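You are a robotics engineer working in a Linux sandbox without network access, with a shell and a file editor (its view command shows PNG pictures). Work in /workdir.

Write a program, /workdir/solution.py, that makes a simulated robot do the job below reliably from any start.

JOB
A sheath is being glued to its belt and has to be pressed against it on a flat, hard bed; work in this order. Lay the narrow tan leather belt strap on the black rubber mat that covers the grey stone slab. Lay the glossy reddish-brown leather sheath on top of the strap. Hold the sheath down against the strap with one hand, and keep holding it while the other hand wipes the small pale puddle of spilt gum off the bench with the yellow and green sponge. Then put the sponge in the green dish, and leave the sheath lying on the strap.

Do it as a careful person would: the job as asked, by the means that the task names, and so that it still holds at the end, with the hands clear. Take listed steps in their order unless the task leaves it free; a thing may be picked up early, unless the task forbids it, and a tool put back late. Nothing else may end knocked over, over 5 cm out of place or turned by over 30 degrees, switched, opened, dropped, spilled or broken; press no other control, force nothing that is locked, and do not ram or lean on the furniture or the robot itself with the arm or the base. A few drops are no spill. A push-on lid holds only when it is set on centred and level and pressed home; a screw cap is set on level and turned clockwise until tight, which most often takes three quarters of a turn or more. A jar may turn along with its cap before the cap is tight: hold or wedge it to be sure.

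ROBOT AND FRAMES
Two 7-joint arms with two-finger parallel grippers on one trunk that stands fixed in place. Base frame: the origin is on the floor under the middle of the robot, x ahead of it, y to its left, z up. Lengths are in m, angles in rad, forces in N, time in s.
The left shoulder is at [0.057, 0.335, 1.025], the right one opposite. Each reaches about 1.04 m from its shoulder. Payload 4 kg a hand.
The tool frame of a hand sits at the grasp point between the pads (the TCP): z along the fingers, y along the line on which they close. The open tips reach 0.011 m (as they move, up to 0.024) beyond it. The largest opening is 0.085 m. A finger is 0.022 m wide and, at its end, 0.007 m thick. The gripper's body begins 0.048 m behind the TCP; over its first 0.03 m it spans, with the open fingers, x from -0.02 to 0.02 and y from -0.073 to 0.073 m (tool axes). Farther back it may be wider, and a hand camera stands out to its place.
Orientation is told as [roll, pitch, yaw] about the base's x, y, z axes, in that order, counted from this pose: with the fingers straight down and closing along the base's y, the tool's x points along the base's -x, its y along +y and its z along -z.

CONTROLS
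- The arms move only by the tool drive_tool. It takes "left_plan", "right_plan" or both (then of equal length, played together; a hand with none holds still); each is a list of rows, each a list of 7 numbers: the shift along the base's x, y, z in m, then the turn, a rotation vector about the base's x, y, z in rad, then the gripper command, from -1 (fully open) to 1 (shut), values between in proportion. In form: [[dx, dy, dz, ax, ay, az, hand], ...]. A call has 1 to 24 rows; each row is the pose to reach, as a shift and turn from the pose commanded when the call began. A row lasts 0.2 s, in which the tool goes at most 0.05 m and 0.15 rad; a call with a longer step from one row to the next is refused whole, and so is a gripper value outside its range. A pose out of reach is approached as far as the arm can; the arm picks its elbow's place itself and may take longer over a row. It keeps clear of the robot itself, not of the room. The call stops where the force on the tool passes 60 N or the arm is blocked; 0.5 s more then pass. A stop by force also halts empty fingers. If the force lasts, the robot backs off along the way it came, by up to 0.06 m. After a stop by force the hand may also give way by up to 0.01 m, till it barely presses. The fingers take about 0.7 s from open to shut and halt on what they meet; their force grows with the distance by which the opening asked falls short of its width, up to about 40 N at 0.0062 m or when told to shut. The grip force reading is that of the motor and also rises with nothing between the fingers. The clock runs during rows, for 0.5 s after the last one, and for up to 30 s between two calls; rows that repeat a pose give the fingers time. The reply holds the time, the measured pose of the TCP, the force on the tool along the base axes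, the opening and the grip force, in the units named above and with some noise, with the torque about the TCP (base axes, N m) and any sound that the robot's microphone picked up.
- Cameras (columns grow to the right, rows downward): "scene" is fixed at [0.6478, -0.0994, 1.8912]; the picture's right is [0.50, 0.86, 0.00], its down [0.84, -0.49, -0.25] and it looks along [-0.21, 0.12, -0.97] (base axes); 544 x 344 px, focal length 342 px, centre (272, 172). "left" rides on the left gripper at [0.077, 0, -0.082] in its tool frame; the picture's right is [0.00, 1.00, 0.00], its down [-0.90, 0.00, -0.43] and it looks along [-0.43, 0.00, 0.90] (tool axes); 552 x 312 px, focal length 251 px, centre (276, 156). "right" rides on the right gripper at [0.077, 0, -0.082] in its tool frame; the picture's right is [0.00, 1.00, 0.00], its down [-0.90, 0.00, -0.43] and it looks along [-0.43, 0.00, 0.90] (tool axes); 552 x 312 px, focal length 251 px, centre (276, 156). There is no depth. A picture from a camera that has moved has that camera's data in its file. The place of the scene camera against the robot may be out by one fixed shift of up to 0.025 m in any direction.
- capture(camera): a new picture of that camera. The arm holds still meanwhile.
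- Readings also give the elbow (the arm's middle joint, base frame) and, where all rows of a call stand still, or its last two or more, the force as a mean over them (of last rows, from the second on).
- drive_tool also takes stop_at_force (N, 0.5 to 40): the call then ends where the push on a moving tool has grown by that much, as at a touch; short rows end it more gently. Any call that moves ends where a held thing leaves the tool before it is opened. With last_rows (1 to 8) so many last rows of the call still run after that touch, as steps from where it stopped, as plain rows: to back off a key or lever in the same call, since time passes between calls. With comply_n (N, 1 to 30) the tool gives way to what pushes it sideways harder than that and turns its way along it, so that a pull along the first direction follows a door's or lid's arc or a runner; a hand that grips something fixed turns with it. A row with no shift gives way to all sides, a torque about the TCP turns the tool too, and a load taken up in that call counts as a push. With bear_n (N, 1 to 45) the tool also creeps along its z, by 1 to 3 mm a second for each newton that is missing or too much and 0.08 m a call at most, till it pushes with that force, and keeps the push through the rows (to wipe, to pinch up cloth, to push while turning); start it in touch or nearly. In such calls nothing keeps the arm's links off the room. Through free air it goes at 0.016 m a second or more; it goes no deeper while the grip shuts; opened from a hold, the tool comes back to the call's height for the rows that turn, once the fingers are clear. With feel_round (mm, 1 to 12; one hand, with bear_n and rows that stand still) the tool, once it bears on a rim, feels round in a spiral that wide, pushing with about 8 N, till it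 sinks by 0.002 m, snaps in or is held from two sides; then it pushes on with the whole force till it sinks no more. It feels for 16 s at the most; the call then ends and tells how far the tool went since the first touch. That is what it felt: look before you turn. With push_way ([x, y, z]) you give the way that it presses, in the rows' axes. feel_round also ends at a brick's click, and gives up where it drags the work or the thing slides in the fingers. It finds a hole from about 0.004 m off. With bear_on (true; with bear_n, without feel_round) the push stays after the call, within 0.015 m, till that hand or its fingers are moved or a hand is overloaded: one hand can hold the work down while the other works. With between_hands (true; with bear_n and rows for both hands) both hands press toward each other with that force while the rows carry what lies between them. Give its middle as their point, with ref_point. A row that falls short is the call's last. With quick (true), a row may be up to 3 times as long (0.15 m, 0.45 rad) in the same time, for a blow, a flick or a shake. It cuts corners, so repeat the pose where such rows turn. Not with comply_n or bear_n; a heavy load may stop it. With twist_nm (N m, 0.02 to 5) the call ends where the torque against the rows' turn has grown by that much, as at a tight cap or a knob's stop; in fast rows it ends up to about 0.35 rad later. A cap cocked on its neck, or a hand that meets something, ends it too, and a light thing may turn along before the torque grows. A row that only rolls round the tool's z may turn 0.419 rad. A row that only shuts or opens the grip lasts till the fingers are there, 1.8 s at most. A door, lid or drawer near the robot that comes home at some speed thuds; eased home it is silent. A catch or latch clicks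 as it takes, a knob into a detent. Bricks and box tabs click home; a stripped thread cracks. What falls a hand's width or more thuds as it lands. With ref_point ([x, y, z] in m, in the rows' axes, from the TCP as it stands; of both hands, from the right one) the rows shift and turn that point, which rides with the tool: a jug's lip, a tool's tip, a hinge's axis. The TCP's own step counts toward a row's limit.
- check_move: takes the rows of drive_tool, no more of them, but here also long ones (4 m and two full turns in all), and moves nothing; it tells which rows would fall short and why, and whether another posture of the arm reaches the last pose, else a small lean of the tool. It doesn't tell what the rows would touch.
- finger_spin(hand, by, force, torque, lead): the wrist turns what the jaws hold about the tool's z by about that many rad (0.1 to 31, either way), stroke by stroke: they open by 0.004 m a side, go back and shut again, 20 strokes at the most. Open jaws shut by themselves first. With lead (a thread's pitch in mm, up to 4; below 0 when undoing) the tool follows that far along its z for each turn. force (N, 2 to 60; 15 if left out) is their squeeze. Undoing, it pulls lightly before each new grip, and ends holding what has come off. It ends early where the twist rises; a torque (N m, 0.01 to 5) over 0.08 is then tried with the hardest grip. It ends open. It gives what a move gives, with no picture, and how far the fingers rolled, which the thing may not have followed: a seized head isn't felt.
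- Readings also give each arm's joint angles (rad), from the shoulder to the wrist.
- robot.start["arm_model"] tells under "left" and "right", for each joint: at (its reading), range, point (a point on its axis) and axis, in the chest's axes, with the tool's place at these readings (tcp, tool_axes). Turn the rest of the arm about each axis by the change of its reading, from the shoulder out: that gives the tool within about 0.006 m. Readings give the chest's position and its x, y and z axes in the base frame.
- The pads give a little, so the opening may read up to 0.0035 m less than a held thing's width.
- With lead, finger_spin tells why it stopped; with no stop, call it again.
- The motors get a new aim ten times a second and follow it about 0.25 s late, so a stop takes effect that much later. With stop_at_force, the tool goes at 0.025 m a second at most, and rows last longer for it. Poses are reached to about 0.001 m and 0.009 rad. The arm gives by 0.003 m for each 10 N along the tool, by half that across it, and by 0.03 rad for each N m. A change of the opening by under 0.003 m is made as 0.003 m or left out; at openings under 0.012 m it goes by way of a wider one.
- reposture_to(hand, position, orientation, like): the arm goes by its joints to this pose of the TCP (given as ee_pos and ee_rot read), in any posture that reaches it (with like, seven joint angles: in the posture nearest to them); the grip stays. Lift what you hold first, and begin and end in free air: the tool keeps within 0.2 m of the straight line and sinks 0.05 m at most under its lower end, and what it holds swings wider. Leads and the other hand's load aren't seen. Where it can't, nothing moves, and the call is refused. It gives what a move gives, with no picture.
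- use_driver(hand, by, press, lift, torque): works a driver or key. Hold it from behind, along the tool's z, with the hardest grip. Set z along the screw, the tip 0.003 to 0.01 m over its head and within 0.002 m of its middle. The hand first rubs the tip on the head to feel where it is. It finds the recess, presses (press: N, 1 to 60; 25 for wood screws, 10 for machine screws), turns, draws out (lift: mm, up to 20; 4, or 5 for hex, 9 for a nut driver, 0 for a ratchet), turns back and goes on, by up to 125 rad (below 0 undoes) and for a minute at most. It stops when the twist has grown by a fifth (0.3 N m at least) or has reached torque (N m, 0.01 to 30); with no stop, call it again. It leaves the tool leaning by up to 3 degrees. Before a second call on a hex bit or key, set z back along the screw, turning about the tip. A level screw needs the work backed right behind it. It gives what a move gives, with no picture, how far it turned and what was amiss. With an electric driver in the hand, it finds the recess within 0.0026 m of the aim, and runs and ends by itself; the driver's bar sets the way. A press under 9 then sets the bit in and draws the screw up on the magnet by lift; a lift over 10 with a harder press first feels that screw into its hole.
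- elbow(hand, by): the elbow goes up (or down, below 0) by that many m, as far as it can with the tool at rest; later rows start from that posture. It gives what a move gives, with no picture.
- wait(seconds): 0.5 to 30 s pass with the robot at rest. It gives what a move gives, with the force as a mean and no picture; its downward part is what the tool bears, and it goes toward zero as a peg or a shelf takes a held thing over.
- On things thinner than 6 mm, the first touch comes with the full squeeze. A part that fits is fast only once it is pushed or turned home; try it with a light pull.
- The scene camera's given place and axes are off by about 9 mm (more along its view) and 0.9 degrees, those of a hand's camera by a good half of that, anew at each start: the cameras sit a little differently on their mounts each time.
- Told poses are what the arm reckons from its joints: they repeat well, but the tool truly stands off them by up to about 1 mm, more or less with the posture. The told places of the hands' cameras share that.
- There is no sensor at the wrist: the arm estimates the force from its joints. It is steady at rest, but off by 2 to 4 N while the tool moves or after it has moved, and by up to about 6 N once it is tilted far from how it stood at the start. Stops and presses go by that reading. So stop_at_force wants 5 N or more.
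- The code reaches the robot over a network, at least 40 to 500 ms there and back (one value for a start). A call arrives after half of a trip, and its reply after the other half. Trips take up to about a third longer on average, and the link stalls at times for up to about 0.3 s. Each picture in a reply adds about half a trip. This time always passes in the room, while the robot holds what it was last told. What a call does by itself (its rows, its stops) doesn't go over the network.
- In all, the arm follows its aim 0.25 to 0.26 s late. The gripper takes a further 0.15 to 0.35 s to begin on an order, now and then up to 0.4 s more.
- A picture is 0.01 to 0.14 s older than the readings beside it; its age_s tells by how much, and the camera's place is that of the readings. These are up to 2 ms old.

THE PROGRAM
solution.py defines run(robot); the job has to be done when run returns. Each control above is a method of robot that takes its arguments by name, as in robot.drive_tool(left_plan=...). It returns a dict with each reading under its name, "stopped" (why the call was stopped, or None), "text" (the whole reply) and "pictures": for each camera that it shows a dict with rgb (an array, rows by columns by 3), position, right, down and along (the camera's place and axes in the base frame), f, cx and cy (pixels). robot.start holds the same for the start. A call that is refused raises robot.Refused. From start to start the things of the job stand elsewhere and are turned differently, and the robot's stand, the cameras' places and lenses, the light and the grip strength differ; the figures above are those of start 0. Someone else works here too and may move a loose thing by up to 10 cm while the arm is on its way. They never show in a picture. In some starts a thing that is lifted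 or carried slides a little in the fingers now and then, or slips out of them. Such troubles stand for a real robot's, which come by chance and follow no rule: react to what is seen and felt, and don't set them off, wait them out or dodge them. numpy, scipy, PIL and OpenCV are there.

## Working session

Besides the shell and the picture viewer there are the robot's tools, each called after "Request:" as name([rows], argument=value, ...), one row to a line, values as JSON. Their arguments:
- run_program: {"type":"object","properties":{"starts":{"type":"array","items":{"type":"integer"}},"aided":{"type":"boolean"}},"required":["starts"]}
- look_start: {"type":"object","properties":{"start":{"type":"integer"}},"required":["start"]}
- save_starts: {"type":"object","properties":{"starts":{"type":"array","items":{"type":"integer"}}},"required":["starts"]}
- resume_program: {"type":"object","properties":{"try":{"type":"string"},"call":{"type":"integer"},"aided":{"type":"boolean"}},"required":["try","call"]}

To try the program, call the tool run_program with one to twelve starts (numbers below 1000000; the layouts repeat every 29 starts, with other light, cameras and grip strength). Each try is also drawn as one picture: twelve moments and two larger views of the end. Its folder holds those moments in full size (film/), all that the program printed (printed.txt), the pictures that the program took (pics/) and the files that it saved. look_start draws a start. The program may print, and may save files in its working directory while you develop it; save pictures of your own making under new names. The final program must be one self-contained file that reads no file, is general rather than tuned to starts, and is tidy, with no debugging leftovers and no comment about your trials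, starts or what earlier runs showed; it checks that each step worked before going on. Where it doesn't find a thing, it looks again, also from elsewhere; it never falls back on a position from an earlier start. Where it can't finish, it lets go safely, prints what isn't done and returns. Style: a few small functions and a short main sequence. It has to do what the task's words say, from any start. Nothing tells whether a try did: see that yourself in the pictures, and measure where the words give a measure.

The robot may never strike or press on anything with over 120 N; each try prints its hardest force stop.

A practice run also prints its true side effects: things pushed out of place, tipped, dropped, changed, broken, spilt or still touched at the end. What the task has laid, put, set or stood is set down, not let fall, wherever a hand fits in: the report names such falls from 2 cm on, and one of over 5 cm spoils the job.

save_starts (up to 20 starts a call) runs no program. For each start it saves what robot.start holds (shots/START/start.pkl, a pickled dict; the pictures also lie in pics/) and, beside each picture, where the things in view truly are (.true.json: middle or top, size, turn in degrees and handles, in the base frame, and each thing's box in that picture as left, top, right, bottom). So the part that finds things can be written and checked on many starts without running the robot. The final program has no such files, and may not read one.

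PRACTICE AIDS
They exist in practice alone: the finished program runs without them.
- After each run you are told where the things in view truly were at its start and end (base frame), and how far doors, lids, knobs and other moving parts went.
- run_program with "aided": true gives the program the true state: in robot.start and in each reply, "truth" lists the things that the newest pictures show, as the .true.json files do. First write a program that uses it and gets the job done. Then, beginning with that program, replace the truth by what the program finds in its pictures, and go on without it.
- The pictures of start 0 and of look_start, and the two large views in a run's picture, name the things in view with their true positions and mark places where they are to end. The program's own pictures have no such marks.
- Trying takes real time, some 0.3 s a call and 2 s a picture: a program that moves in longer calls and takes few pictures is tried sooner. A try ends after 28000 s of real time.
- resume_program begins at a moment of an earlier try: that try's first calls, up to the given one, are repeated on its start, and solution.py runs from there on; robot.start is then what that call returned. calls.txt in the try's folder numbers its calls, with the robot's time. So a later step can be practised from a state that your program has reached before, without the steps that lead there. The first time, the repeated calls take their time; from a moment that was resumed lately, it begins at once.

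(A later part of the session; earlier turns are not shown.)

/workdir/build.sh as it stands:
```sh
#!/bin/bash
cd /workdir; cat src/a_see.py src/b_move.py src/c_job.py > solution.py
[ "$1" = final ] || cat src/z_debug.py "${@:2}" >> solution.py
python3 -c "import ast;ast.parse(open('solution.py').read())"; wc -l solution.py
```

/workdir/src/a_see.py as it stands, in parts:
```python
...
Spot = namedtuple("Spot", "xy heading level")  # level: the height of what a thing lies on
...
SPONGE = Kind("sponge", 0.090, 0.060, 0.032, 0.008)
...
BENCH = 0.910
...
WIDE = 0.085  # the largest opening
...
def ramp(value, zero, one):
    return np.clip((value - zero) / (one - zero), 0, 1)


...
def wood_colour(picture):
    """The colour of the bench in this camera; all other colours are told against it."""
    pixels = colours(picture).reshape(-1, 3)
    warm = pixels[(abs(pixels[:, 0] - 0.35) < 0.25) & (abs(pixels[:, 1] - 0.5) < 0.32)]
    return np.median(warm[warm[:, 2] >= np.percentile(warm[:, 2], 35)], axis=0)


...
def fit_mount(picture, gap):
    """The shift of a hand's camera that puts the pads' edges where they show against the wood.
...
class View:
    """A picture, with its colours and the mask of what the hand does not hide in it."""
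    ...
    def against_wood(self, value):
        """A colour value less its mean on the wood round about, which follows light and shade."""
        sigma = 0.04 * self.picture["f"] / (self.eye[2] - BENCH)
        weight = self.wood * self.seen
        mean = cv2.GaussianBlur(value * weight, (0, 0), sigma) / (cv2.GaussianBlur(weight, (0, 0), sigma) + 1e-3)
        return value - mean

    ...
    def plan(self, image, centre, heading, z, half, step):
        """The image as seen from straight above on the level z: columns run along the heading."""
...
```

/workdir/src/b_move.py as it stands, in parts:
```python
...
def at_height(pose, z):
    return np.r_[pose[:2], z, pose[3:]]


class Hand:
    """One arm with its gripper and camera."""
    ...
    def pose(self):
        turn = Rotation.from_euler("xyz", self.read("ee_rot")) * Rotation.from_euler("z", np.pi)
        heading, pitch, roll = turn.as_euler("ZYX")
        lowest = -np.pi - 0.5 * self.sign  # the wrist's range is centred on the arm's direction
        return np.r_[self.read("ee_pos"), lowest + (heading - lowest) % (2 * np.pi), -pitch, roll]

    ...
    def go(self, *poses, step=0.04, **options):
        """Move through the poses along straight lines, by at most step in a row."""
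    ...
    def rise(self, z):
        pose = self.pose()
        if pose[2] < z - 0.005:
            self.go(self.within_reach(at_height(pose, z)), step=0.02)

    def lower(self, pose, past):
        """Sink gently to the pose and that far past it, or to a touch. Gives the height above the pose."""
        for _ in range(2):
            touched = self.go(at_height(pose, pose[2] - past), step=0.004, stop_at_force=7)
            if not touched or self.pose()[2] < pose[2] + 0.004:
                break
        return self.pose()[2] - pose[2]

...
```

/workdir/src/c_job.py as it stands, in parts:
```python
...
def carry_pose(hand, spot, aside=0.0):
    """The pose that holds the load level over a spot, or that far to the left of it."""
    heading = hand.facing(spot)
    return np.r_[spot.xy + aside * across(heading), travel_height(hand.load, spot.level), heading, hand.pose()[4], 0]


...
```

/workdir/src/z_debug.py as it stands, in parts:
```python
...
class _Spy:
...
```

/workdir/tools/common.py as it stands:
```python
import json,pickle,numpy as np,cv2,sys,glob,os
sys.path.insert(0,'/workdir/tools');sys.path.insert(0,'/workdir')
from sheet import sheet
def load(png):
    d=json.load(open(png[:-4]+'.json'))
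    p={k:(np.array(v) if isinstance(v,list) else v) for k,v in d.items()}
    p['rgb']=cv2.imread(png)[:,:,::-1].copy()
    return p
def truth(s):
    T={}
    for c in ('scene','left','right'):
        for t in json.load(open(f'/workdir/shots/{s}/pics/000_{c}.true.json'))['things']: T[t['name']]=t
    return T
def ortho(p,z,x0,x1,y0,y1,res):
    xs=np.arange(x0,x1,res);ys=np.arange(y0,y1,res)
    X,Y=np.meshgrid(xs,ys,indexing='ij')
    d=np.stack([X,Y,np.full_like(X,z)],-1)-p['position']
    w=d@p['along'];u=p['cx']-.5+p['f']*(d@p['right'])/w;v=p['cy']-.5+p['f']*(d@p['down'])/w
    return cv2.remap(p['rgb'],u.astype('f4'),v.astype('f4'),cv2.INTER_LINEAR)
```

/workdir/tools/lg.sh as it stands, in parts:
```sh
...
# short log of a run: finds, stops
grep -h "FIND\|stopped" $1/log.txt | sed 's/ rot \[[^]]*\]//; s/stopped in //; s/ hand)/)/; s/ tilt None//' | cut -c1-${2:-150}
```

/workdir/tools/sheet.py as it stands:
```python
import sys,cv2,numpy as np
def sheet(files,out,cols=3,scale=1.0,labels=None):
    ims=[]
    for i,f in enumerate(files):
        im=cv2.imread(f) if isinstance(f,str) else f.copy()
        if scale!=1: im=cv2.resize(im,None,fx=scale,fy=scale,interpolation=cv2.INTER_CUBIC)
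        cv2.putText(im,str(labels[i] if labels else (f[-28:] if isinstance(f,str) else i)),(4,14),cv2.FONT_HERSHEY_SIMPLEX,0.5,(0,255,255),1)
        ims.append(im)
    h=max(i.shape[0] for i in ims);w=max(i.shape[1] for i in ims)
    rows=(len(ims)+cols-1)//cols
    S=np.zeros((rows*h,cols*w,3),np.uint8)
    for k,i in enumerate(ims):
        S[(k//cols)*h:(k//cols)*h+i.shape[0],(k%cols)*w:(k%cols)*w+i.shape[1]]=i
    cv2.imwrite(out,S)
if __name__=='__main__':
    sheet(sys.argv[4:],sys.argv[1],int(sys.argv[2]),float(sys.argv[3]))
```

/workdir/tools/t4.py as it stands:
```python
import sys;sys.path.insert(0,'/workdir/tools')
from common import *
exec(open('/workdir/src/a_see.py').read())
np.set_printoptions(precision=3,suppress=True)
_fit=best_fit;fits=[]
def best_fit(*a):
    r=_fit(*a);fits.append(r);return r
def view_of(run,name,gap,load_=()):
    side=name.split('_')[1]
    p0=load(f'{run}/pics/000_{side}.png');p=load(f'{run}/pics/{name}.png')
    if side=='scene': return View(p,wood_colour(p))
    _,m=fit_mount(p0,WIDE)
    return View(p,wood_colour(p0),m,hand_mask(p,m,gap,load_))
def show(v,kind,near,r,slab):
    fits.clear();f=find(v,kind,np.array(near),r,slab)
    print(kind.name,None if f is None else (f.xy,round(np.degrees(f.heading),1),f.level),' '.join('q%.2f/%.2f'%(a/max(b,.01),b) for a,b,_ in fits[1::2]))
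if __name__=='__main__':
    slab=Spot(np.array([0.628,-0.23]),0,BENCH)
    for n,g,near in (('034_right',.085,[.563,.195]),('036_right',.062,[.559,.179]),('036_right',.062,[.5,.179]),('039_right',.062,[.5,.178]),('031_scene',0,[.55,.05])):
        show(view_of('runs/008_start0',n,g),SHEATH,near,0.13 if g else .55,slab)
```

```bash
cd /workdir && sed 's/ tilt None//' runs/009_start0/log.txt | cut -c1-170 | tail -n +22; ls runs/009_start0/pics/*.png
```

```text
17 t42 r 13 [0.6119, -0.2456, 1.0222] rot [-0.0, -0.0, 3.13] F [0.3, 0.8, 0.0] gap 0.0248 40.2  
18 t45 r 16 [0.6123, -0.2461, 0.9747] rot [-0.0, -0.0, 3.13] F [-0.8, -0.2, 1.6] gap 0.0248 39.5  stopped in row 15 (right hand): touch
19 t47 r 2 [0.6123, -0.2461, 0.9747] rot [-0.0, -0.0, 3.14] F [-0.8, 0.0, 0.9] gap 0.0409 0.1  
20 t48 r 3 [0.6127, -0.2467, 1.0344] rot [-0.0, -0.0, 3.13] F [-0.1, 0.9, -0.6] gap 0.0409 0.0  
21 t50 r 4 [0.5612, -0.245, 1.1413] rot [-0.0, 0.43, 3.13] F [-0.1, 0.1, -1.3] gap 0.0851 0.0  
22 capture right
   FIND strap hand [ 0.61  -0.246] -1 0.951 q0.00/-0.00 q0.98/1.00 ERR -0.9 -1.1 -1.0 true [0.611, -0.245, 0.953] tilt 0
23 capture scene
   FIND sheath scene [0.563 0.195] 0 0.910 q0.82/0.87 q0.70/0.87 ERR 3.0 15.0 0.0 true [0.56, 0.18, 0.919] tilt 0
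24 t58 r 12 [0.5128, 0.1955, 1.0999] rot [0.01, 0.42, -3.14] F [0.5, -0.8, -0.4] gap 0.0851 0.1  
25 capture right
   FIND sheath hand [0.559 0.178] -0 0.910 q0.74/0.86 q0.24/0.89 ERR -1.0 -2.0 -0.5 true [0.56, 0.18, 0.919] tilt 0
26 t61 r 4 [0.5596, 0.177, 1.0122] rot [-0.0, 0.27, 3.13] F [0.0, 0.8, -1.1] gap 0.0619 0.1  
27 capture right
   FIND sheath hand [0.558 0.178] 0 0.910 q0.75/0.85 q0.42/0.58 ERR -2.0 -2.0 0.0 true [0.56, 0.18, 0.919] tilt 0
28 t64 r 1 [0.5576, 0.1779, 1.012] rot [0.0, 0.28, 3.14] F [0.3, 0.3, -0.6] gap 0.0619 0.0  
29 t69 r 22 [0.5577, 0.1787, 0.9306] rot [0.0, 0.28, 3.14] F [-0.9, 0.2, 1.3] gap 0.0619 0.2  stopped in row 22 (right hand): touch
30 t70 r 1 [0.558, 0.1785, 0.9337] rot [0.0, 0.28, 3.14] F [-0.5, 0.0, -0.9] gap 0.0619 0.0  
31 t73 r 2 [0.5581, 0.1783, 0.9343] rot [0.0, 0.28, 3.14] F [-0.4, -0.1, -0.6] gap 0.0432 39.6  
32 t74 r 4 [0.5578, 0.1785, 1.0121] rot [0.0, 0.28, 3.14] F [-0.1, 0.2, -2.0] gap 0.0432 40.0  
33 t78 r 13 [0.6113, -0.191, 1.021] rot [0.0, 0.28, 3.13] F [0.1, 0.1, -0.3] gap 0.0428 38.2  
34 capture right
   FIND strap hand [ 0.609 -0.246] -0 0.951 q0.00/-0.00 q0.96/0.50 ERR -1.9 -1.0 -0.5 true [0.611, -0.245, 0.953] tilt 0
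35 t81 r 2 [0.6087, -0.246, 1.0244] rot [-0.0, 0.28, 3.13] F [-0.3, 1.4, -0.6] gap 0.0428 38.2  
36 t84 r 16 [0.6093, -0.2452, 0.9797] rot [0.0, 0.28, 3.13] F [-0.9, 0.9, 1.3] gap 0.0428 38.1  stopped in row 14 (right hand): touch
37 t86 r 2 [0.6094, -0.2452, 0.9797] rot [0.0, 0.28, 3.13] F [-0.5, 0.9, 1.0] gap 0.0592 0.0  
38 t88 r 4 [0.6091, -0.2456, 1.0395] rot [0.0, 0.28, 3.13] F [-0.4, 1.8, -2.0] gap 0.0592 0.1  
39 t89 r 3 [0.5589, -0.245, 1.1449] rot [0.0, 0.42, 3.14] F [-0.3, -0.3, 0.3] gap 0.0851 0.0  
40 capture right
   FIND sheath hand [ 0.608 -0.248] -1 0.951 q0.92/0.84 q0.97/0.83 ERR -1.9 -3.0 -1.0 true [0.61, -0.245, 0.964] tilt 0
41 t92 r 4 [0.6082, -0.2471, 1.0357] rot [0.0, 0.0, 3.13] F [-0.3, 0.8, -0.2] gap 0.0 32.0  
42 t94 r 2 [0.6089, -0.2473, 1.0353] rot [0.0, 0.0, 3.13] F [-1.0, 0.5, -0.1] gap 0.0 31.9  
43 t98 r 13 [0.6083, -0.2455, 0.9942] rot [-0.0, 0.0, 3.14] F [-0.6, -0.5, 1.0] gap 0.0 32.3  stopped in row 13 (right hand): touch
44 t100 r 8 [0.6083, -0.2454, 0.994] rot [0.0, 0.0, 3.14] F [-2.2, -0.3, 14.7] gap 0.0 30.1 hold15 
45 capture scene
   FIND dish scene [0.504 0.34 ] 0 0.910 q0.66/1.00 ERR 5.0 20.0 0.0 true [0.499, 0.32, 0.922] tilt 0
46 t102 l 5 [0.454, 0.3404, 1.0996] rot [-0.0, 0.42, -3.14] F [-0.9, 3.2, -2.4] gap 0.0851 0.0 hold14 
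47 capture left
   FIND dish hand [0.502 0.318] 0 0.910 q0.92/1.00 ERR 3.0 -2.0 0.0 true [0.499, 0.32, 0.922] tilt 0
48 capture scene
   FIND gum scene [0.513 0.036] 0 0.910 q0.87/1.00 
49 t106 l 8 [0.4632, 0.0353, 1.1003] rot [0.0, 0.42, 3.14] F [-1.8, 0.6, -1.2] gap 0.0851 0.0 hold15 
50 capture left
   FIND gum hand [0.511 0.018] 0 0.910 q0.88/1.00 
51 capture scene
   FIND sponge scene [0.656 0.019] -48 0.910 q0.97/1.00 q0.88/1.00 ERR -7.0 12.8 -0.3 true [0.651, 0.005, 0.926]
52 t111 l 7 [0.6224, 0.0563, 1.1001] rot [0.0, 0.42, 2.3] F [-1.5, 1.4, 0.2] gap 0.0851 0.0 hold14 
53 capture left
   FIND sponge hand [0.653 0.002] -48 0.910 q1.00/1.00 q0.52/1.00 ERR 3.6 -0.6 -0.3 true [0.651, 0.005, 0.926]
54 t114 l 5 [0.6536, 0.0026, 0.9903] rot [0.0, 0.05, 2.31] F [-1.4, 0.2, 1.7] gap 0.0805 0.0 hold14 
55 capture left
   FIND sponge hand [0.653 0.002] -48 0.910 q1.00/1.00 q0.09/0.87 ERR 3.6 -0.6 0.2 true [0.651, 0.005, 0.926]
56 t116 l 1 [0.6522, 0.0011, 0.9907] rot [0.0, 0.05, 2.31] F [-2.0, -0.3, -0.9] gap 0.0805 0.0 hold14 
57 t120 l 12 [0.6529, 0.0018, 0.942] rot [0.0, 0.05, 2.31] F [-1.1, 1.4, -0.2] gap 0.0805 0.1 hold14 
58 t122 l 2 [0.6533, 0.0016, 0.9458] rot [-0.0, 0.06, 2.31] F [-2.4, 1.1, 2.5] gap 0.0419 6.5 hold14 
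59 t124 l 3 [0.6533, 0.0022, 0.986] rot [-0.0, 0.05, 2.31] F [-1.5, -1.2, -1.5] gap 0.0412 6.1 hold14 
61 t128 l 7 [0.5106, 0.0178, 0.9905] rot [0.0, 0.05, 3.13] F [-1.4, 1.4, 0.6] gap 0.0412 5.9 hold15 
62 t131 l 15 [0.5114, 0.0177, 0.9459] rot [-0.0, 0.05, 3.13] F [-1.1, 0.5, 3.4] gap 0.0416 6.8 hold15 stopped in row 15 (left hand): touch
63 t136 l 22 [0.5253, 0.023, 0.9425] rot [-0.0, 0.06, 3.14] F [4.5, 0.7, 4.8] gap 0.0416 7.7 hold14 
64 t137 l 1 [0.5136, 0.0192, 0.9424] rot [-0.0, 0.06, 3.14] F [3.1, 2.3, 5.7] gap 0.0416 7.9 hold14 
65 t139 l 3 [0.5107, 0.0182, 0.9869] rot [-0.0, 0.05, 3.13] F [1.0, 1.2, -1.7] gap 0.0412 5.9 hold14 
66 t140 l 4 [0.5122, 0.1377, 0.9894] rot [0.0, 0.05, 3.13] F [1.0, -0.5, 0.5] gap 0.0412 5.9 hold15 
67 capture left
69 t144 l 4 [0.5431, 0.0456, 0.9897] rot [0.01, 0.04, 3.14] F [-1.9, 0.2, -0.9] gap 0.0412 6.0 hold14 
70 t147 l 14 [0.5429, 0.0447, 0.9462] rot [0.0, 0.05, 3.14] F [-0.9, 1.3, 2.4] gap 0.0416 7.0 hold14 stopped in row 14 (left hand): touch
71 t153 l 22 [0.5564, 0.0499, 0.942] rot [-0.0, 0.06, 3.13] F [3.1, 1.5, 4.8] gap 0.0416 7.7 hold14 
72 t154 l 1 [0.5455, 0.0465, 0.942] rot [-0.0, 0.06, 3.13] F [3.1, 0.3, 6.0] gap 0.0416 8.0 hold14 
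73 t155 l 3 [0.542, 0.0452, 0.9865] rot [-0.0, 0.05, 3.13] F [-0.7, -0.2, -0.8] gap 0.0412 5.5 hold15 
74 t157 l 4 [0.5125, 0.1372, 0.99] rot [-0.0, 0.05, 3.13] F [-1.3, 1.1, -1.6] gap 0.0412 5.2 hold15 
75 capture left
77 t161 l 4 [0.543, 0.0455, 0.9892] rot [-0.0, 0.05, 3.14] F [-0.3, 2.3, 0.6] gap 0.0412 6.0 hold14 
78 t164 l 14 [0.543, 0.0453, 0.9455] rot [0.01, 0.06, 3.14] F [-1.5, 1.4, 3.8] gap 0.0409 7.8 hold14 stopped in row 14 (left hand): touch
79 t170 l 22 [0.5569, 0.0505, 0.9424] rot [0.0, 0.06, 3.14] F [3.9, 2.8, 5.0] gap 0.0412 8.2 hold14 
80 t171 l 1 [0.5461, 0.0468, 0.9423] rot [0.0, 0.06, 3.14] F [2.9, 2.3, 5.6] gap 0.0412 8.0 hold14 
81 t172 l 3 [0.5423, 0.0459, 0.9859] rot [0.01, 0.05, 3.13] F [-0.8, 0.1, -1.7] gap 0.0403 6.3 hold15 
82 t174 l 4 [0.5118, 0.1372, 0.9905] rot [-0.0, 0.05, 3.13] F [-0.4, -1.0, -0.5] gap 0.0403 6.2 hold14 
83 capture left
85 t177 l 4 [0.5436, 0.046, 0.9898] rot [0.0, 0.05, 3.13] F [-1.8, 1.3, 0.8] gap 0.0403 6.0 hold15 
86 t181 l 15 [0.5436, 0.0465, 0.9458] rot [0.01, 0.06, 3.13] F [-0.3, 1.6, 1.6] gap 0.0409 7.7 hold15 stopped in row 15 (left hand): touch
87 t186 l 22 [0.5579, 0.0522, 0.9419] rot [-0.0, 0.06, 3.14] F [2.3, 3.4, 6.6] gap 0.0412 7.9 hold14 
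88 t187 l 1 [0.5463, 0.0482, 0.942] rot [-0.0, 0.06, 3.14] F [3.2, 1.4, 5.1] gap 0.0412 8.0 hold14 
89 t189 l 3 [0.5432, 0.0468, 0.9867] rot [0.0, 0.05, 3.14] F [-0.6, 0.0, -0.5] gap 0.0403 6.4 hold14 
90 t190 l 4 [0.5112, 0.1375, 0.9901] rot [0.0, 0.05, 3.14] F [-0.9, -0.6, 1.4] gap 0.0403 6.0 hold14 
91 capture left
92 t194 l 15 [0.5125, 0.1371, 0.9446] rot [0.0, 0.05, 3.13] F [-0.9, 1.5, 3.3] gap 0.0412 7.8 hold15 stopped in row 15 (left hand): touch
93 t196 l 2 [0.5121, 0.1371, 0.9444] rot [0.0, 0.05, 3.13] F [1.6, 1.4, -0.5] gap 0.07 0.0 hold14 
94 t198 l 3 [0.5117, 0.1385, 1.0023] rot [0.0, 0.05, 3.13] F [-1.7, -0.1, -0.4] gap 0.07 0.1 hold14 
95 t200 l 3 [0.5111, 0.1379, 1.0605] rot [0.0, 0.05, 3.13] F [-2.2, 1.6, -0.6] gap 0.07 0.0 hold15 
96 t202 l 10 [0.3703, 0.4809, 1.1601] rot [0.0, -0.0, -3.14] F [-1.2, 0.4, -0.8] gap 0.07 0.0 hold14 
97 t204 r 4 [0.6077, -0.246, 1.0491] rot [0.0, -0.0, 3.14] F [0.2, 0.0, 0.1] gap 0.0 32.4  
98 t206 r 7 [0.3693, -0.2502, 1.1603] rot [-0.0, 0.0, -3.14] F [-0.4, 1.3, -0.3] gap 0.0 32.2  
runs/009_start0/pics/000_left.png
runs/009_start0/pics/000_right.png
runs/009_start0/pics/000_scene.png
runs/009_start0/pics/004_scene.png
runs/009_start0/pics/008_right.png
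runs/009_start0/pics/009_scene.png
runs/009_start0/pics/012_right.png
runs/009_start0/pics/014_right.png
runs/009_start0/pics/029_right.png
runs/009_start0/pics/030_scene.png
runs/009_start0/pics/033_right.png
runs/009_start0/pics/035_right.png
runs/009_start0/pics/045_right.png
runs/009_start0/pics/052_right.png
runs/009_start0/pics/059_scene.png
runs/009_start0/pics/061_left.png
runs/009_start0/pics/062_scene.png
runs/009_start0/pics/064_left.png
runs/009_start0/pics/065_scene.png
runs/009_start0/pics/067_left.png
runs/009_start0/pics/070_left.png
runs/009_start0/pics/085_left.png
runs/009_start0/pics/095_left.png
runs/009_start0/pics/104_left.png
runs/009_start0/pics/113_left.png
```

View /workdir/runs/009_start0/film.png

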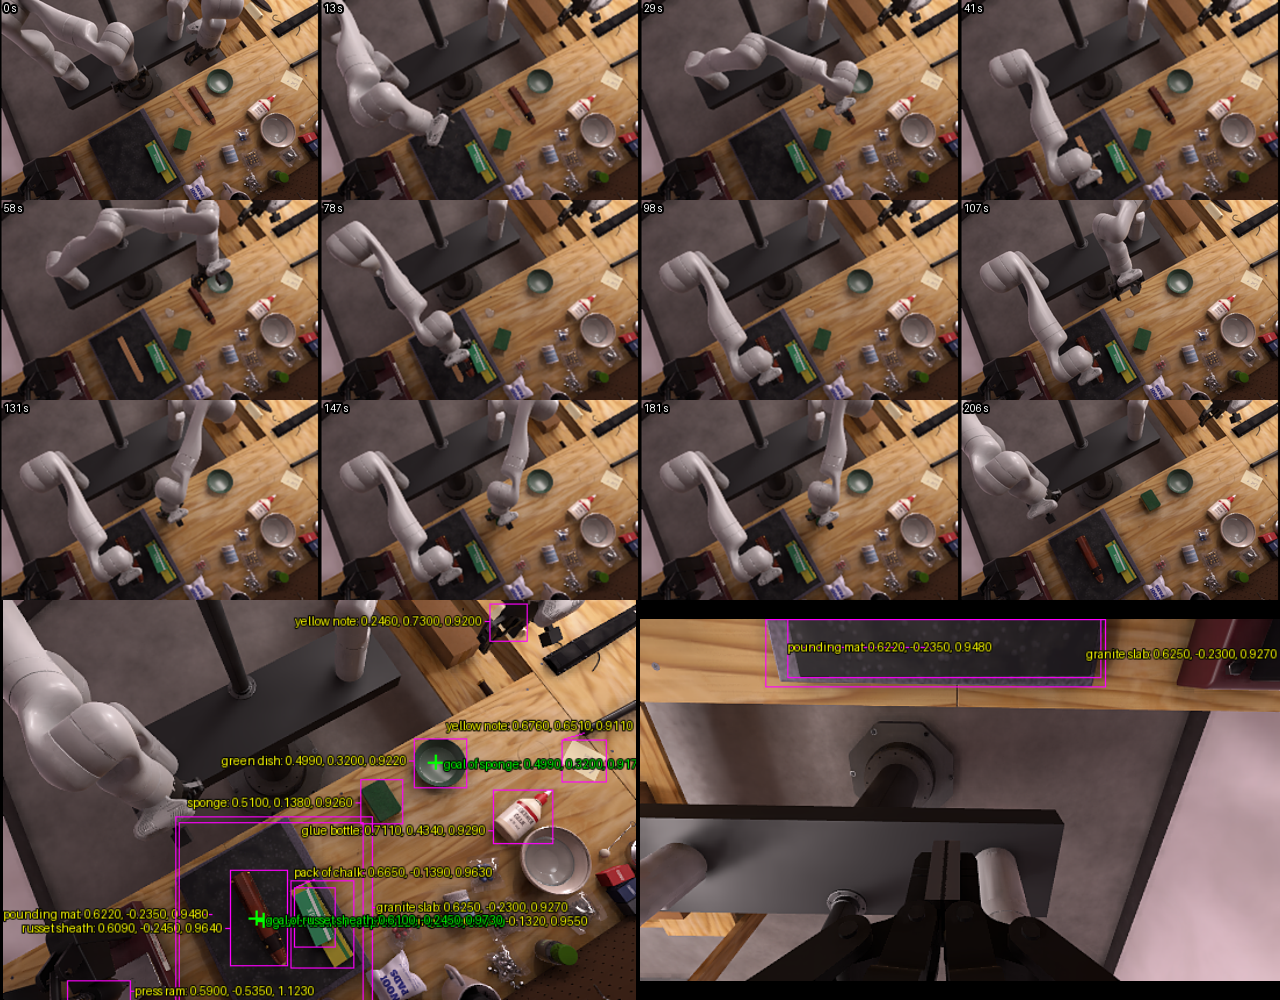

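```bash
cd /workdir && python3 tools/sheet.py view/a.png 2 1.4 runs/009_start0/pics/{064_left,085_left,095_left,113_left,045_right,052_right}.png
```

```text
(no output)
```

View /workdir/view/a.png

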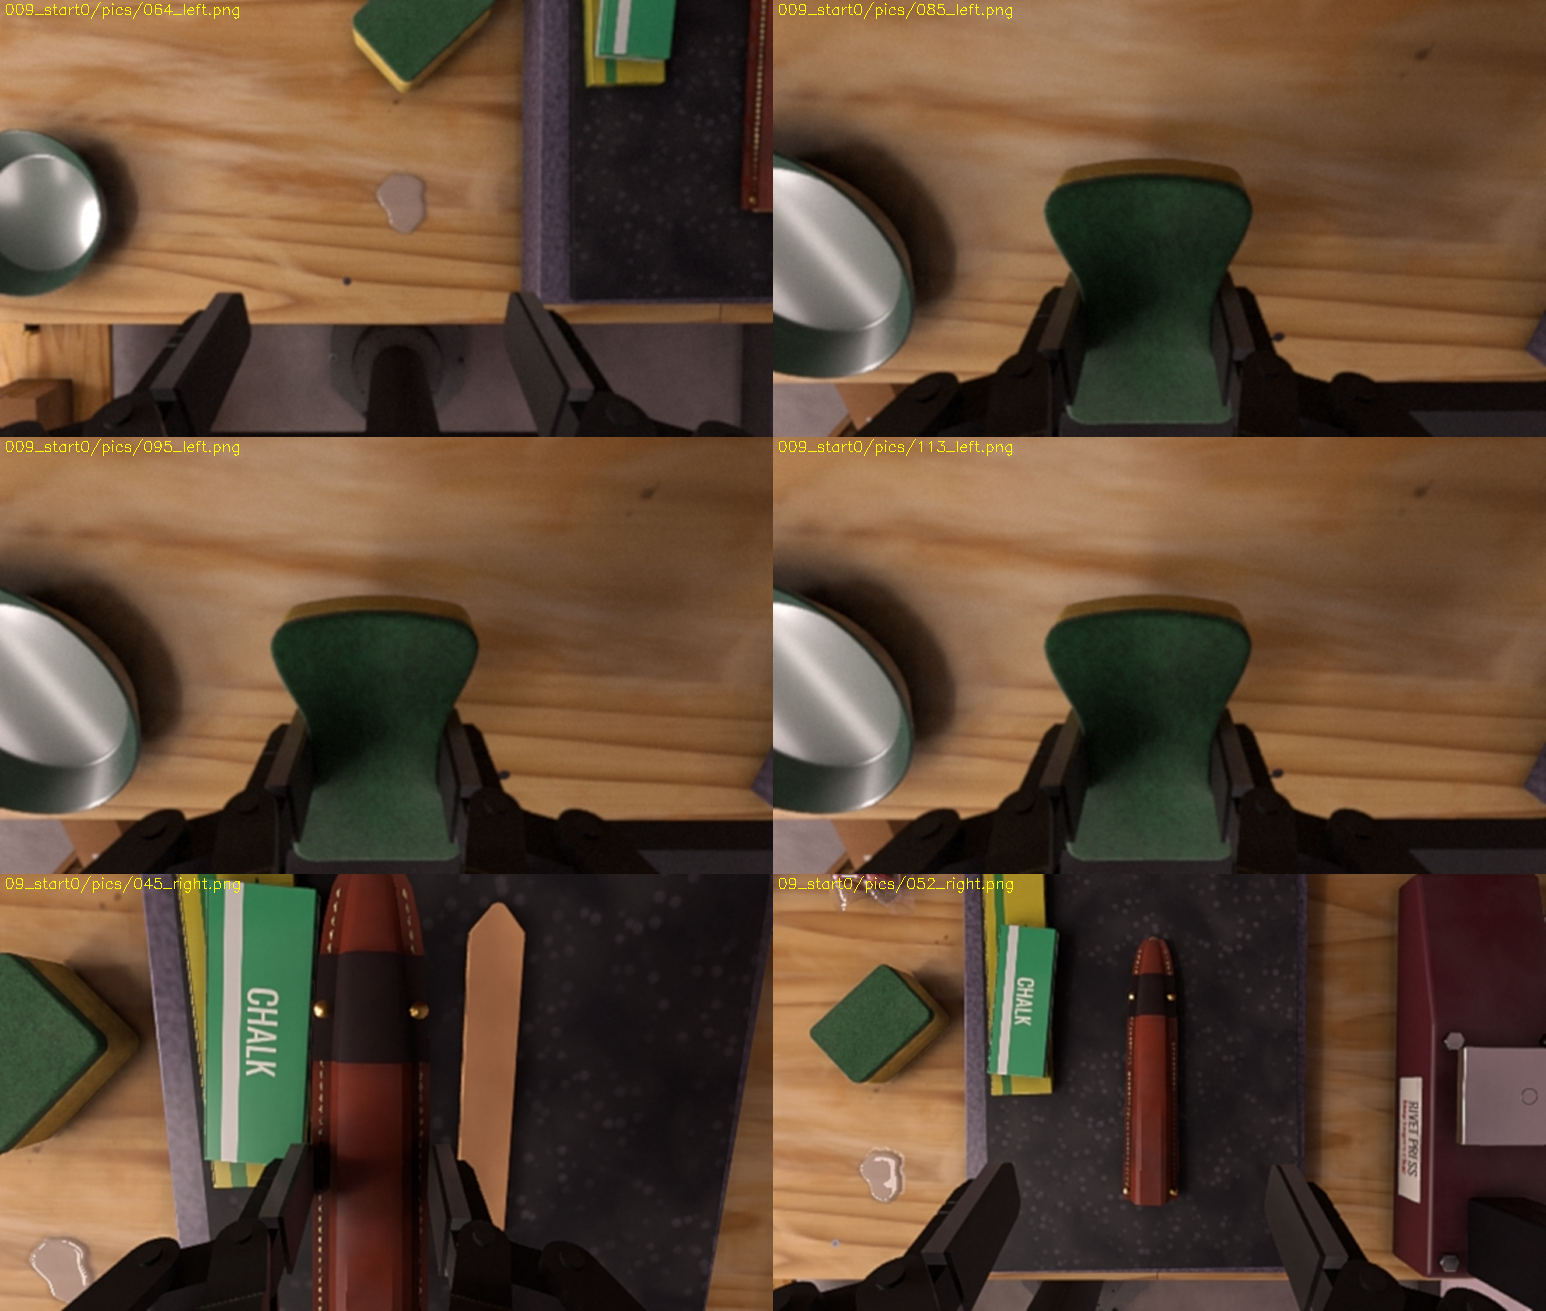

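```bash
cd /workdir && sed -n 1,200p runs/009_start0/calls.txt | cut -c1-100 | sed -n 55,66p; cat > src/x_gum.py <<'E'
def _exp(robot):
    readings=dict(robot.start)
    left=Hand.__new__(Hand)
    left.robot,left.side,left.readings=robot,'left',readings
    left.sign=1;left.shoulder=np.array([0.06,0.334,1.025]);left.gap=0.04;left.load=SPONGE;left.hang=0.0358
    gum=Spot(np.array([0.511,0.018]),0.0,BENCH)
    def look():
        left.rise(0.99);left.go(carry_pose(left,gum,0.10),step=0.03);robot.capture(camera='left')
    look()
    for dy,stroke,f in ((0.042,0.02,6),(0.032,0.02,6),(0.022,0.0,6),(0.022,0.02,6),(0.0,0.01,6),(0.0,0.03,6)):
        above=carry_pose(left,gum,dy);left.go(above,step=0.03)
        left.lower(at_height(above,BENCH+left.hang),0.012)
        s=left.pose()
        left.go(s+[stroke,0,0,0,0,0],s+[0.0001,0,0,0,0,0],step=0.016,bear_n=f,push_way=[0,0,-1])
        look()
def run(robot): _exp(_Spy(robot))
E
./build.sh dev src/x_gum.py
```

```text
55 114.7 s capture
56 116.4 s drive_tool
57 119.5 s drive_tool
58 122.0 s drive_tool
59 123.9 s drive_tool
60 125.1 s wait
61 127.5 s drive_tool
62 131.2 s drive_tool
63 136.4 s drive_tool
64 137.3 s drive_tool
65 138.7 s drive_tool
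66 140.3 s drive_tool
716 solution.py
```

Request:
resume_program(try="009_start0", call=59, aided=true)

```text
start 0: the program ran to its end; ended at 191 s after 38 calls; force stops 0; side effects: russet sheath is still touched; sponge is still touched; picture: runs/010_start0/film.png
truly, at the start (base frame, m): leather strap middle [0.528, 0.109, 0.912], turned 5.0 degrees; pounding mat middle [0.622, -0.235, 0.948], turned -179.0 degrees; russet sheath middle [0.56, 0.18, 0.919], turned 180.0 degrees; sponge middle [0.651, 0.005, 0.926]; green dish middle [0.499, 0.32, 0.922], turned 81.0 degrees; pack of chalk middle [0.665, -0.139, 0.963], turned 175.0 degrees; granite slab middle [0.625, -0.23, 0.927], turned 180.0 degrees; pack of tracing film middle [0.685, -0.132, 0.955], turned -178.0 degrees; glue bottle middle [0.711, 0.434, 0.929], turned -171.0 degrees; bag of blue beads middle [0.78, 0.259, 0.93]
truly, at the end (base frame, m): pounding mat middle [0.622, -0.235, 0.948], turned -179.0 degrees; russet sheath middle [0.61, -0.245, 0.964], turned 180.0 degrees; sponge middle [0.51, 0.118, 0.965]; green dish middle [0.499, 0.32, 0.922], turned 81.0 degrees; granite slab middle [0.625, -0.23, 0.927], turned 180.0 degrees; pack of chalk middle [0.665, -0.139, 0.963], turned 175.0 degrees; pack of tracing film middle [0.685, -0.132, 0.955], turned -178.0 degrees; bag of red beads middle [0.794, 0.018, 0.926]; bag of blue beads middle [0.78, 0.259, 0.93]; conditioner jar middle [0.817, 0.158, 0.937], turned 166.0 degrees; press ram middle [0.59, -0.535, 1.123], slid to 0.0 (shut 0.0, open 0.023); bag of wool pads middle [0.879, -0.05, 0.926]; glue bottle middle [0.711, 0.434, 0.929], turned -171.0 degrees; bag of brass beads middle [0.89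, 0.239, 0.923]; water bowl middle [0.832, 0.4, 0.94], turned 180.0 degrees
truly, parts that move: press ram slides from 0 (shut) to 23 (open) mm: 0 at the start, 0 to 0 on the way, 0 at the end; press lever turns from 0 (shut) to 26 (open) degrees: -0 at the start, -0 to -0 on the way, -0 at the end
```

```bash
cd /workdir && ls runs/010_start0/pics/*left.png; python3 tools/sheet.py view/a.png 3 1 $(ls runs/010_start0/pics/*left.png | tail -7); grep -v capture runs/010_start0/log.txt | cut -c1-120
```

```text
runs/010_start0/pics/081_left.png
runs/010_start0/pics/088_left.png
runs/010_start0/pics/095_left.png
runs/010_start0/pics/102_left.png
runs/010_start0/pics/109_left.png
runs/010_start0/pics/116_left.png
runs/010_start0/pics/123_left.png
1 t127 l 7 [0.5113, 0.1175, 0.9903] rot [-0.0, 0.05, -3.14] F [-1.8, 0.1, 0.3] gap 0.0412 5.7 hold14 
3 t128 l 2 [0.5111, 0.06, 0.9891] rot [0.0, 0.05, 3.14] F [0.0, 1.0, -0.9] gap 0.0412 5.9 hold14 
4 t132 l 14 [0.5111, 0.059, 0.9472] rot [0.0, 0.06, 3.14] F [-1.5, 1.2, 2.4] gap 0.0416 7.0 hold14 stopped in row 13 (le
5 t133 l 4 [0.5131, 0.0604, 0.9451] rot [0.0, 0.06, 3.14] F [2.1, 1.6, 3.4] gap 0.0416 6.8 hold14 
6 t135 l 3 [0.5112, 0.0596, 0.9879] rot [0.0, 0.05, 3.14] F [-2.1, 0.5, -1.2] gap 0.0412 6.0 hold14 
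7 t136 l 2 [0.5104, 0.1176, 0.9899] rot [0.0, 0.06, 3.14] F [0.0, 0.0, -1.4] gap 0.0412 5.9 hold15 
9 t138 l 3 [0.5118, 0.0508, 0.9904] rot [-0.01, 0.06, -3.13] F [-1.1, 0.6, 0.1] gap 0.0412 5.9 hold15 
10 t142 l 15 [0.5112, 0.0495, 0.9466] rot [0.0, 0.06, 3.14] F [-0.3, 0.3, 1.7] gap 0.0416 6.8 hold14 stopped in row 14 (
11 t143 l 4 [0.5129, 0.0503, 0.9449] rot [0.0, 0.06, 3.14] F [2.3, -1.5, 2.9] gap 0.0416 7.3 hold14 
12 t145 l 3 [0.5107, 0.0499, 0.9881] rot [0.0, 0.06, 3.14] F [-0.2, -1.4, -1.1] gap 0.0412 5.6 hold15 
13 t146 l 3 [0.5107, 0.1179, 0.9894] rot [0.0, 0.06, -3.14] F [-0.8, 0.4, -0.6] gap 0.0412 5.7 hold14 
15 t148 l 3 [0.5113, 0.04, 0.9907] rot [-0.0, 0.05, -3.14] F [-0.4, 0.7, -1.1] gap 0.0412 6.4 hold16 
16 t151 l 15 [0.5115, 0.0396, 0.9481] rot [-0.0, 0.05, -3.14] F [-0.7, 1.4, 1.6] gap 0.0416 6.4 hold14 stopped in row 14
17 t153 l 2 [0.5116, 0.0396, 0.9466] rot [0.0, 0.06, -3.14] F [-1.1, 0.8, 3.1] gap 0.0416 7.1 hold14 
18 t154 l 3 [0.5116, 0.0401, 0.9881] rot [-0.0, 0.05, -3.14] F [0.1, 1.7, -0.3] gap 0.0412 5.8 hold14 
19 t155 l 3 [0.5103, 0.1183, 0.9904] rot [0.0, 0.06, 3.14] F [-0.2, 0.9, -0.1] gap 0.0412 5.8 hold14 
21 t158 l 3 [0.5119, 0.0406, 0.9904] rot [0.0, 0.06, -3.14] F [-0.1, 1.6, -0.7] gap 0.0412 5.9 hold14 
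22 t162 l 15 [0.5106, 0.0397, 0.9463] rot [0.0, 0.06, -3.14] F [-1.7, 1.1, 3.3] gap 0.0416 7.4 hold14 stopped in row 15 
23 t163 l 4 [0.5133, 0.0401, 0.9445] rot [0.0, 0.06, -3.14] F [1.5, -0.5, 5.3] gap 0.0416 7.9 hold14 
24 t165 l 3 [0.5109, 0.0395, 0.9876] rot [0.0, 0.06, 3.14] F [-0.9, 0.9, -0.7] gap 0.0412 5.5 hold14 
25 t167 l 3 [0.5108, 0.1182, 0.9897] rot [0.0, 0.06, -3.14] F [-0.9, -0.6, 0.4] gap 0.0412 5.7 hold15 
27 t170 l 4 [0.5115, 0.0185, 0.9908] rot [0.0, 0.06, 3.14] F [0.4, 1.4, -1.6] gap 0.0412 6.3 hold14 
28 t173 l 15 [0.511, 0.018, 0.9476] rot [0.0, 0.06, 3.14] F [-0.9, 0.8, 3.1] gap 0.0416 7.0 hold14 stopped in row 14 (le
29 t174 l 2 [0.5126, 0.0179, 0.9461] rot [0.0, 0.06, -3.14] F [3.5, 1.1, 3.2] gap 0.0416 7.6 hold14 
30 t176 l 3 [0.5109, 0.0172, 0.989] rot [0.0, 0.06, 3.14] F [-1.9, 1.8, -0.4] gap 0.0412 5.8 hold14 
31 t178 l 4 [0.5108, 0.1178, 0.9887] rot [0.0, 0.06, -3.14] F [0.4, 0.2, -1.5] gap 0.0412 5.6 hold14 
33 t181 l 4 [0.5116, 0.0187, 0.9904] rot [-0.0, 0.06, 3.14] F [-1.2, 1.9, -1.4] gap 0.0412 6.5 hold14 
34 t185 l 15 [0.5105, 0.0182, 0.9477] rot [0.0, 0.06, 3.14] F [0.6, 0.6, 1.4] gap 0.0416 6.6 hold15 stopped in row 14 (l
35 t186 l 4 [0.513, 0.0182, 0.945] rot [0.0, 0.06, -3.14] F [2.5, -0.2, 3.9] gap 0.0416 7.1 hold14 
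36 t188 l 3 [0.5105, 0.0186, 0.9881] rot [0.0, 0.06, 3.14] F [0.0, 1.5, -1.3] gap 0.0412 5.9 hold14 
37 t190 l 4 [0.5115, 0.1167, 0.9887] rot [-0.0, 0.05, 3.14] F [-0.7, -0.5, 1.4] gap 0.0412 5.5 hold14 
```

View /workdir/view/a.png

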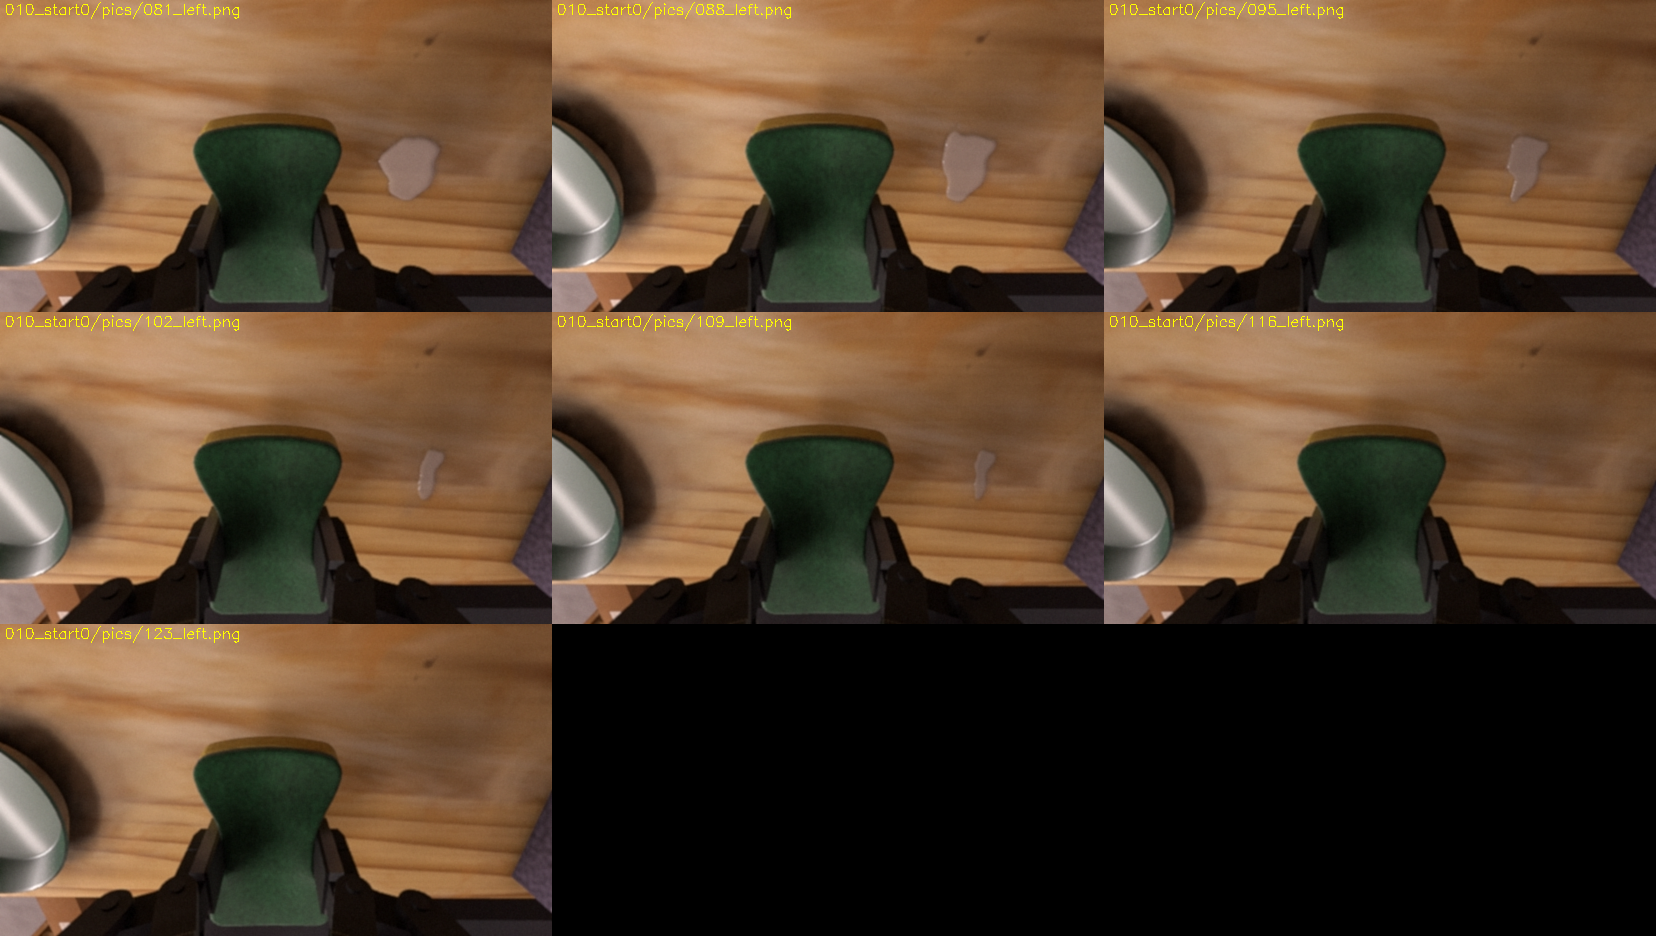

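```bash
cd /workdir && cat > tools/t5.py <<'E'
from t4 import *
p0=load('runs/009_start0/pics/000_left.png');_,m=fit_mount(p0,WIDE);w=wood_colour(p0)
ims=[];lab=[]
for f in sorted(glob.glob('runs/010_start0/pics/*left.png'))+['runs/009_start0/pics/085_left.png']:
    p=load(f);v=View(p,w,m);c=np.array([0.511,0.018])
    rgb=v.plan(p['rgb'],c,0,BENCH,50,0.001)[:,:,::-1].astype('u1')
    y=v.plan(v.yellow,c,0,BENCH,50,0.001);pa=v.plan(v.against_wood(v.yellow),c,0,BENCH,50,0.001);r=v.plan(v.red,c,0,BENCH,50,0.001)
    cm=lambda a:cv2.applyColorMap(np.uint8(ramp(a,0.1,-0.4)*255),cv2.COLORMAP_JET)
    ims.append(np.vstack([rgb,cm(y),cm(pa),cm(r)]));lab.append(f[-12:-9]);print(f,y[25:75,25:75].min().round(2),pa[25:75,25:75].min().round(2),pa[5:95,5:95].min().round(2))
sheet(ims,'view/a.png',8,2,lab)
E
python3 tools/t5.py
```

```text
runs/010_start0/pics/081_left.png -0.33 -0.33 -0.33
runs/010_start0/pics/088_left.png -0.32 -0.32 -0.32
runs/010_start0/pics/095_left.png -0.32 -0.32 -0.32
runs/010_start0/pics/102_left.png -0.31 -0.31 -0.31
runs/010_start0/pics/109_left.png -0.29 -0.3 -0.3
runs/010_start0/pics/116_left.png -0.15 -0.16 -0.18
runs/010_start0/pics/123_left.png -0.13 -0.13 -0.18
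runs/009_start0/pics/085_left.png -0.14 -0.15 -0.18
```

View /workdir/view/a.png

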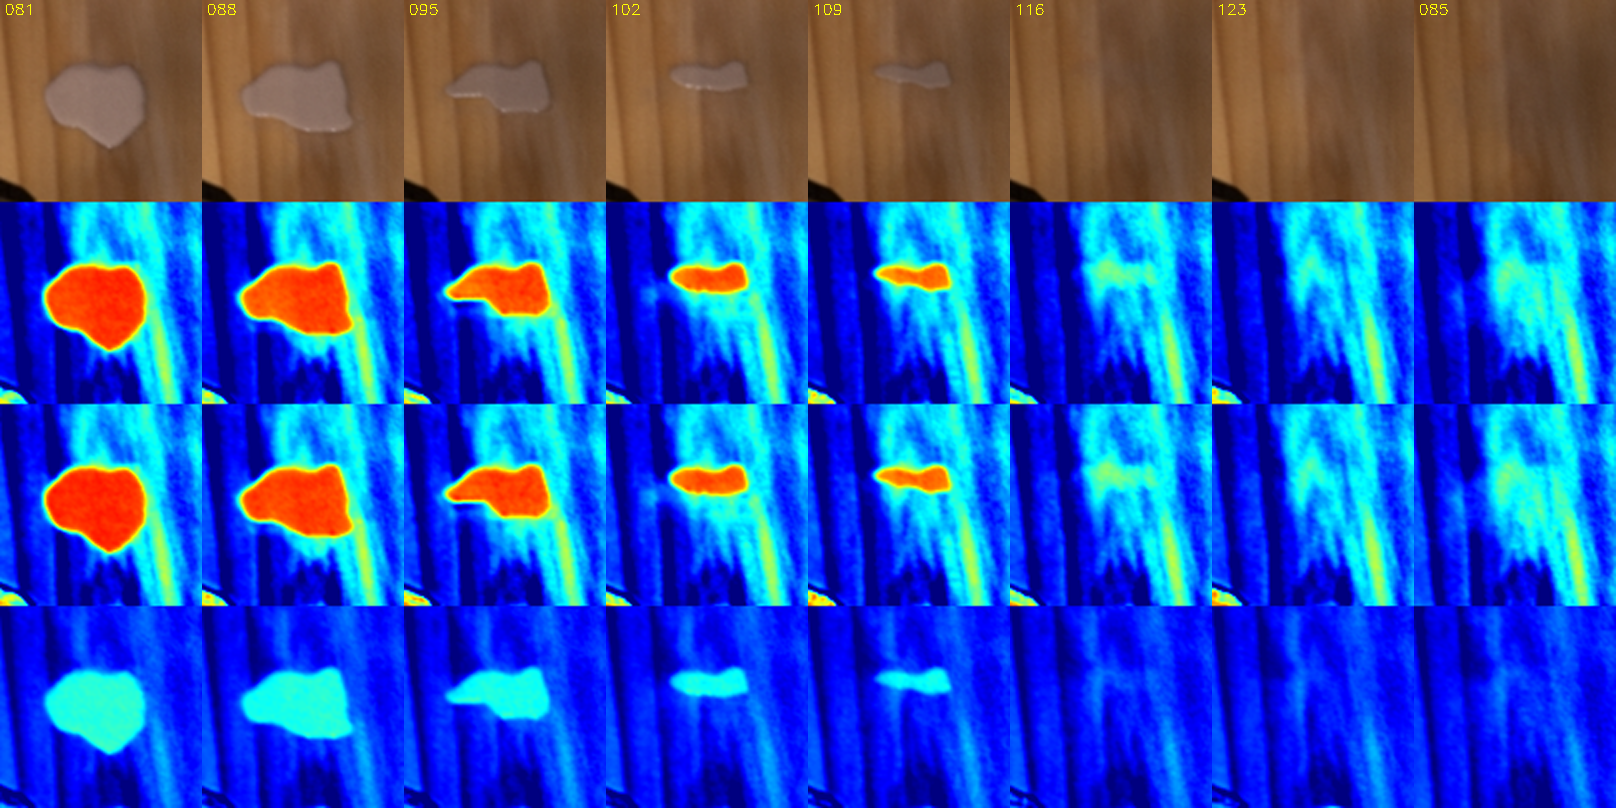

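```bash
cd /workdir && cat > tools/t5.py <<'E'
from t4 import *
p0=load('runs/009_start0/pics/000_left.png');_,m=fit_mount(p0,WIDE);w=wood_colour(p0)
ims=[];lab=[]
for f in ['runs/010_start0/pics/081_left.png','runs/010_start0/pics/123_left.png']+['runs/009_start0/pics/%s_left.png'%n for n in ('064','085','095','104','113')]:
    p=load(f);v=View(p,w,m);c=np.array([0.521,0.018])
    rgb=v.plan(p['rgb'],c,0,BENCH,100,0.001)[:,:,::-1].astype('u1')
    pa=v.plan(v.against_wood(v.yellow),c,0,BENCH,100,0.001);l=v.plan(v.light,c,0,BENCH,100,0.001)
    cm=lambda a,x,y:cv2.applyColorMap(np.uint8(ramp(a,x,y)*255),cv2.COLORMAP_JET)
    ims.append(np.vstack([rgb,cm(pa,.1,-.4),cm(l,-.9,.2)]));lab.append(f[-12:-9])
sheet(ims,'view/a.png',7,1.15,lab)
E
python3 tools/t5.py; ls runs/009_start0/film
```

```text
00_0s.png
01_13s.png
02_29s.png
03_41s.png
04_58s.png
05_78s.png
06_98s.png
07_107s.png
08_131s.png
09_147s.png
10_181s.png
11_206s.png
```

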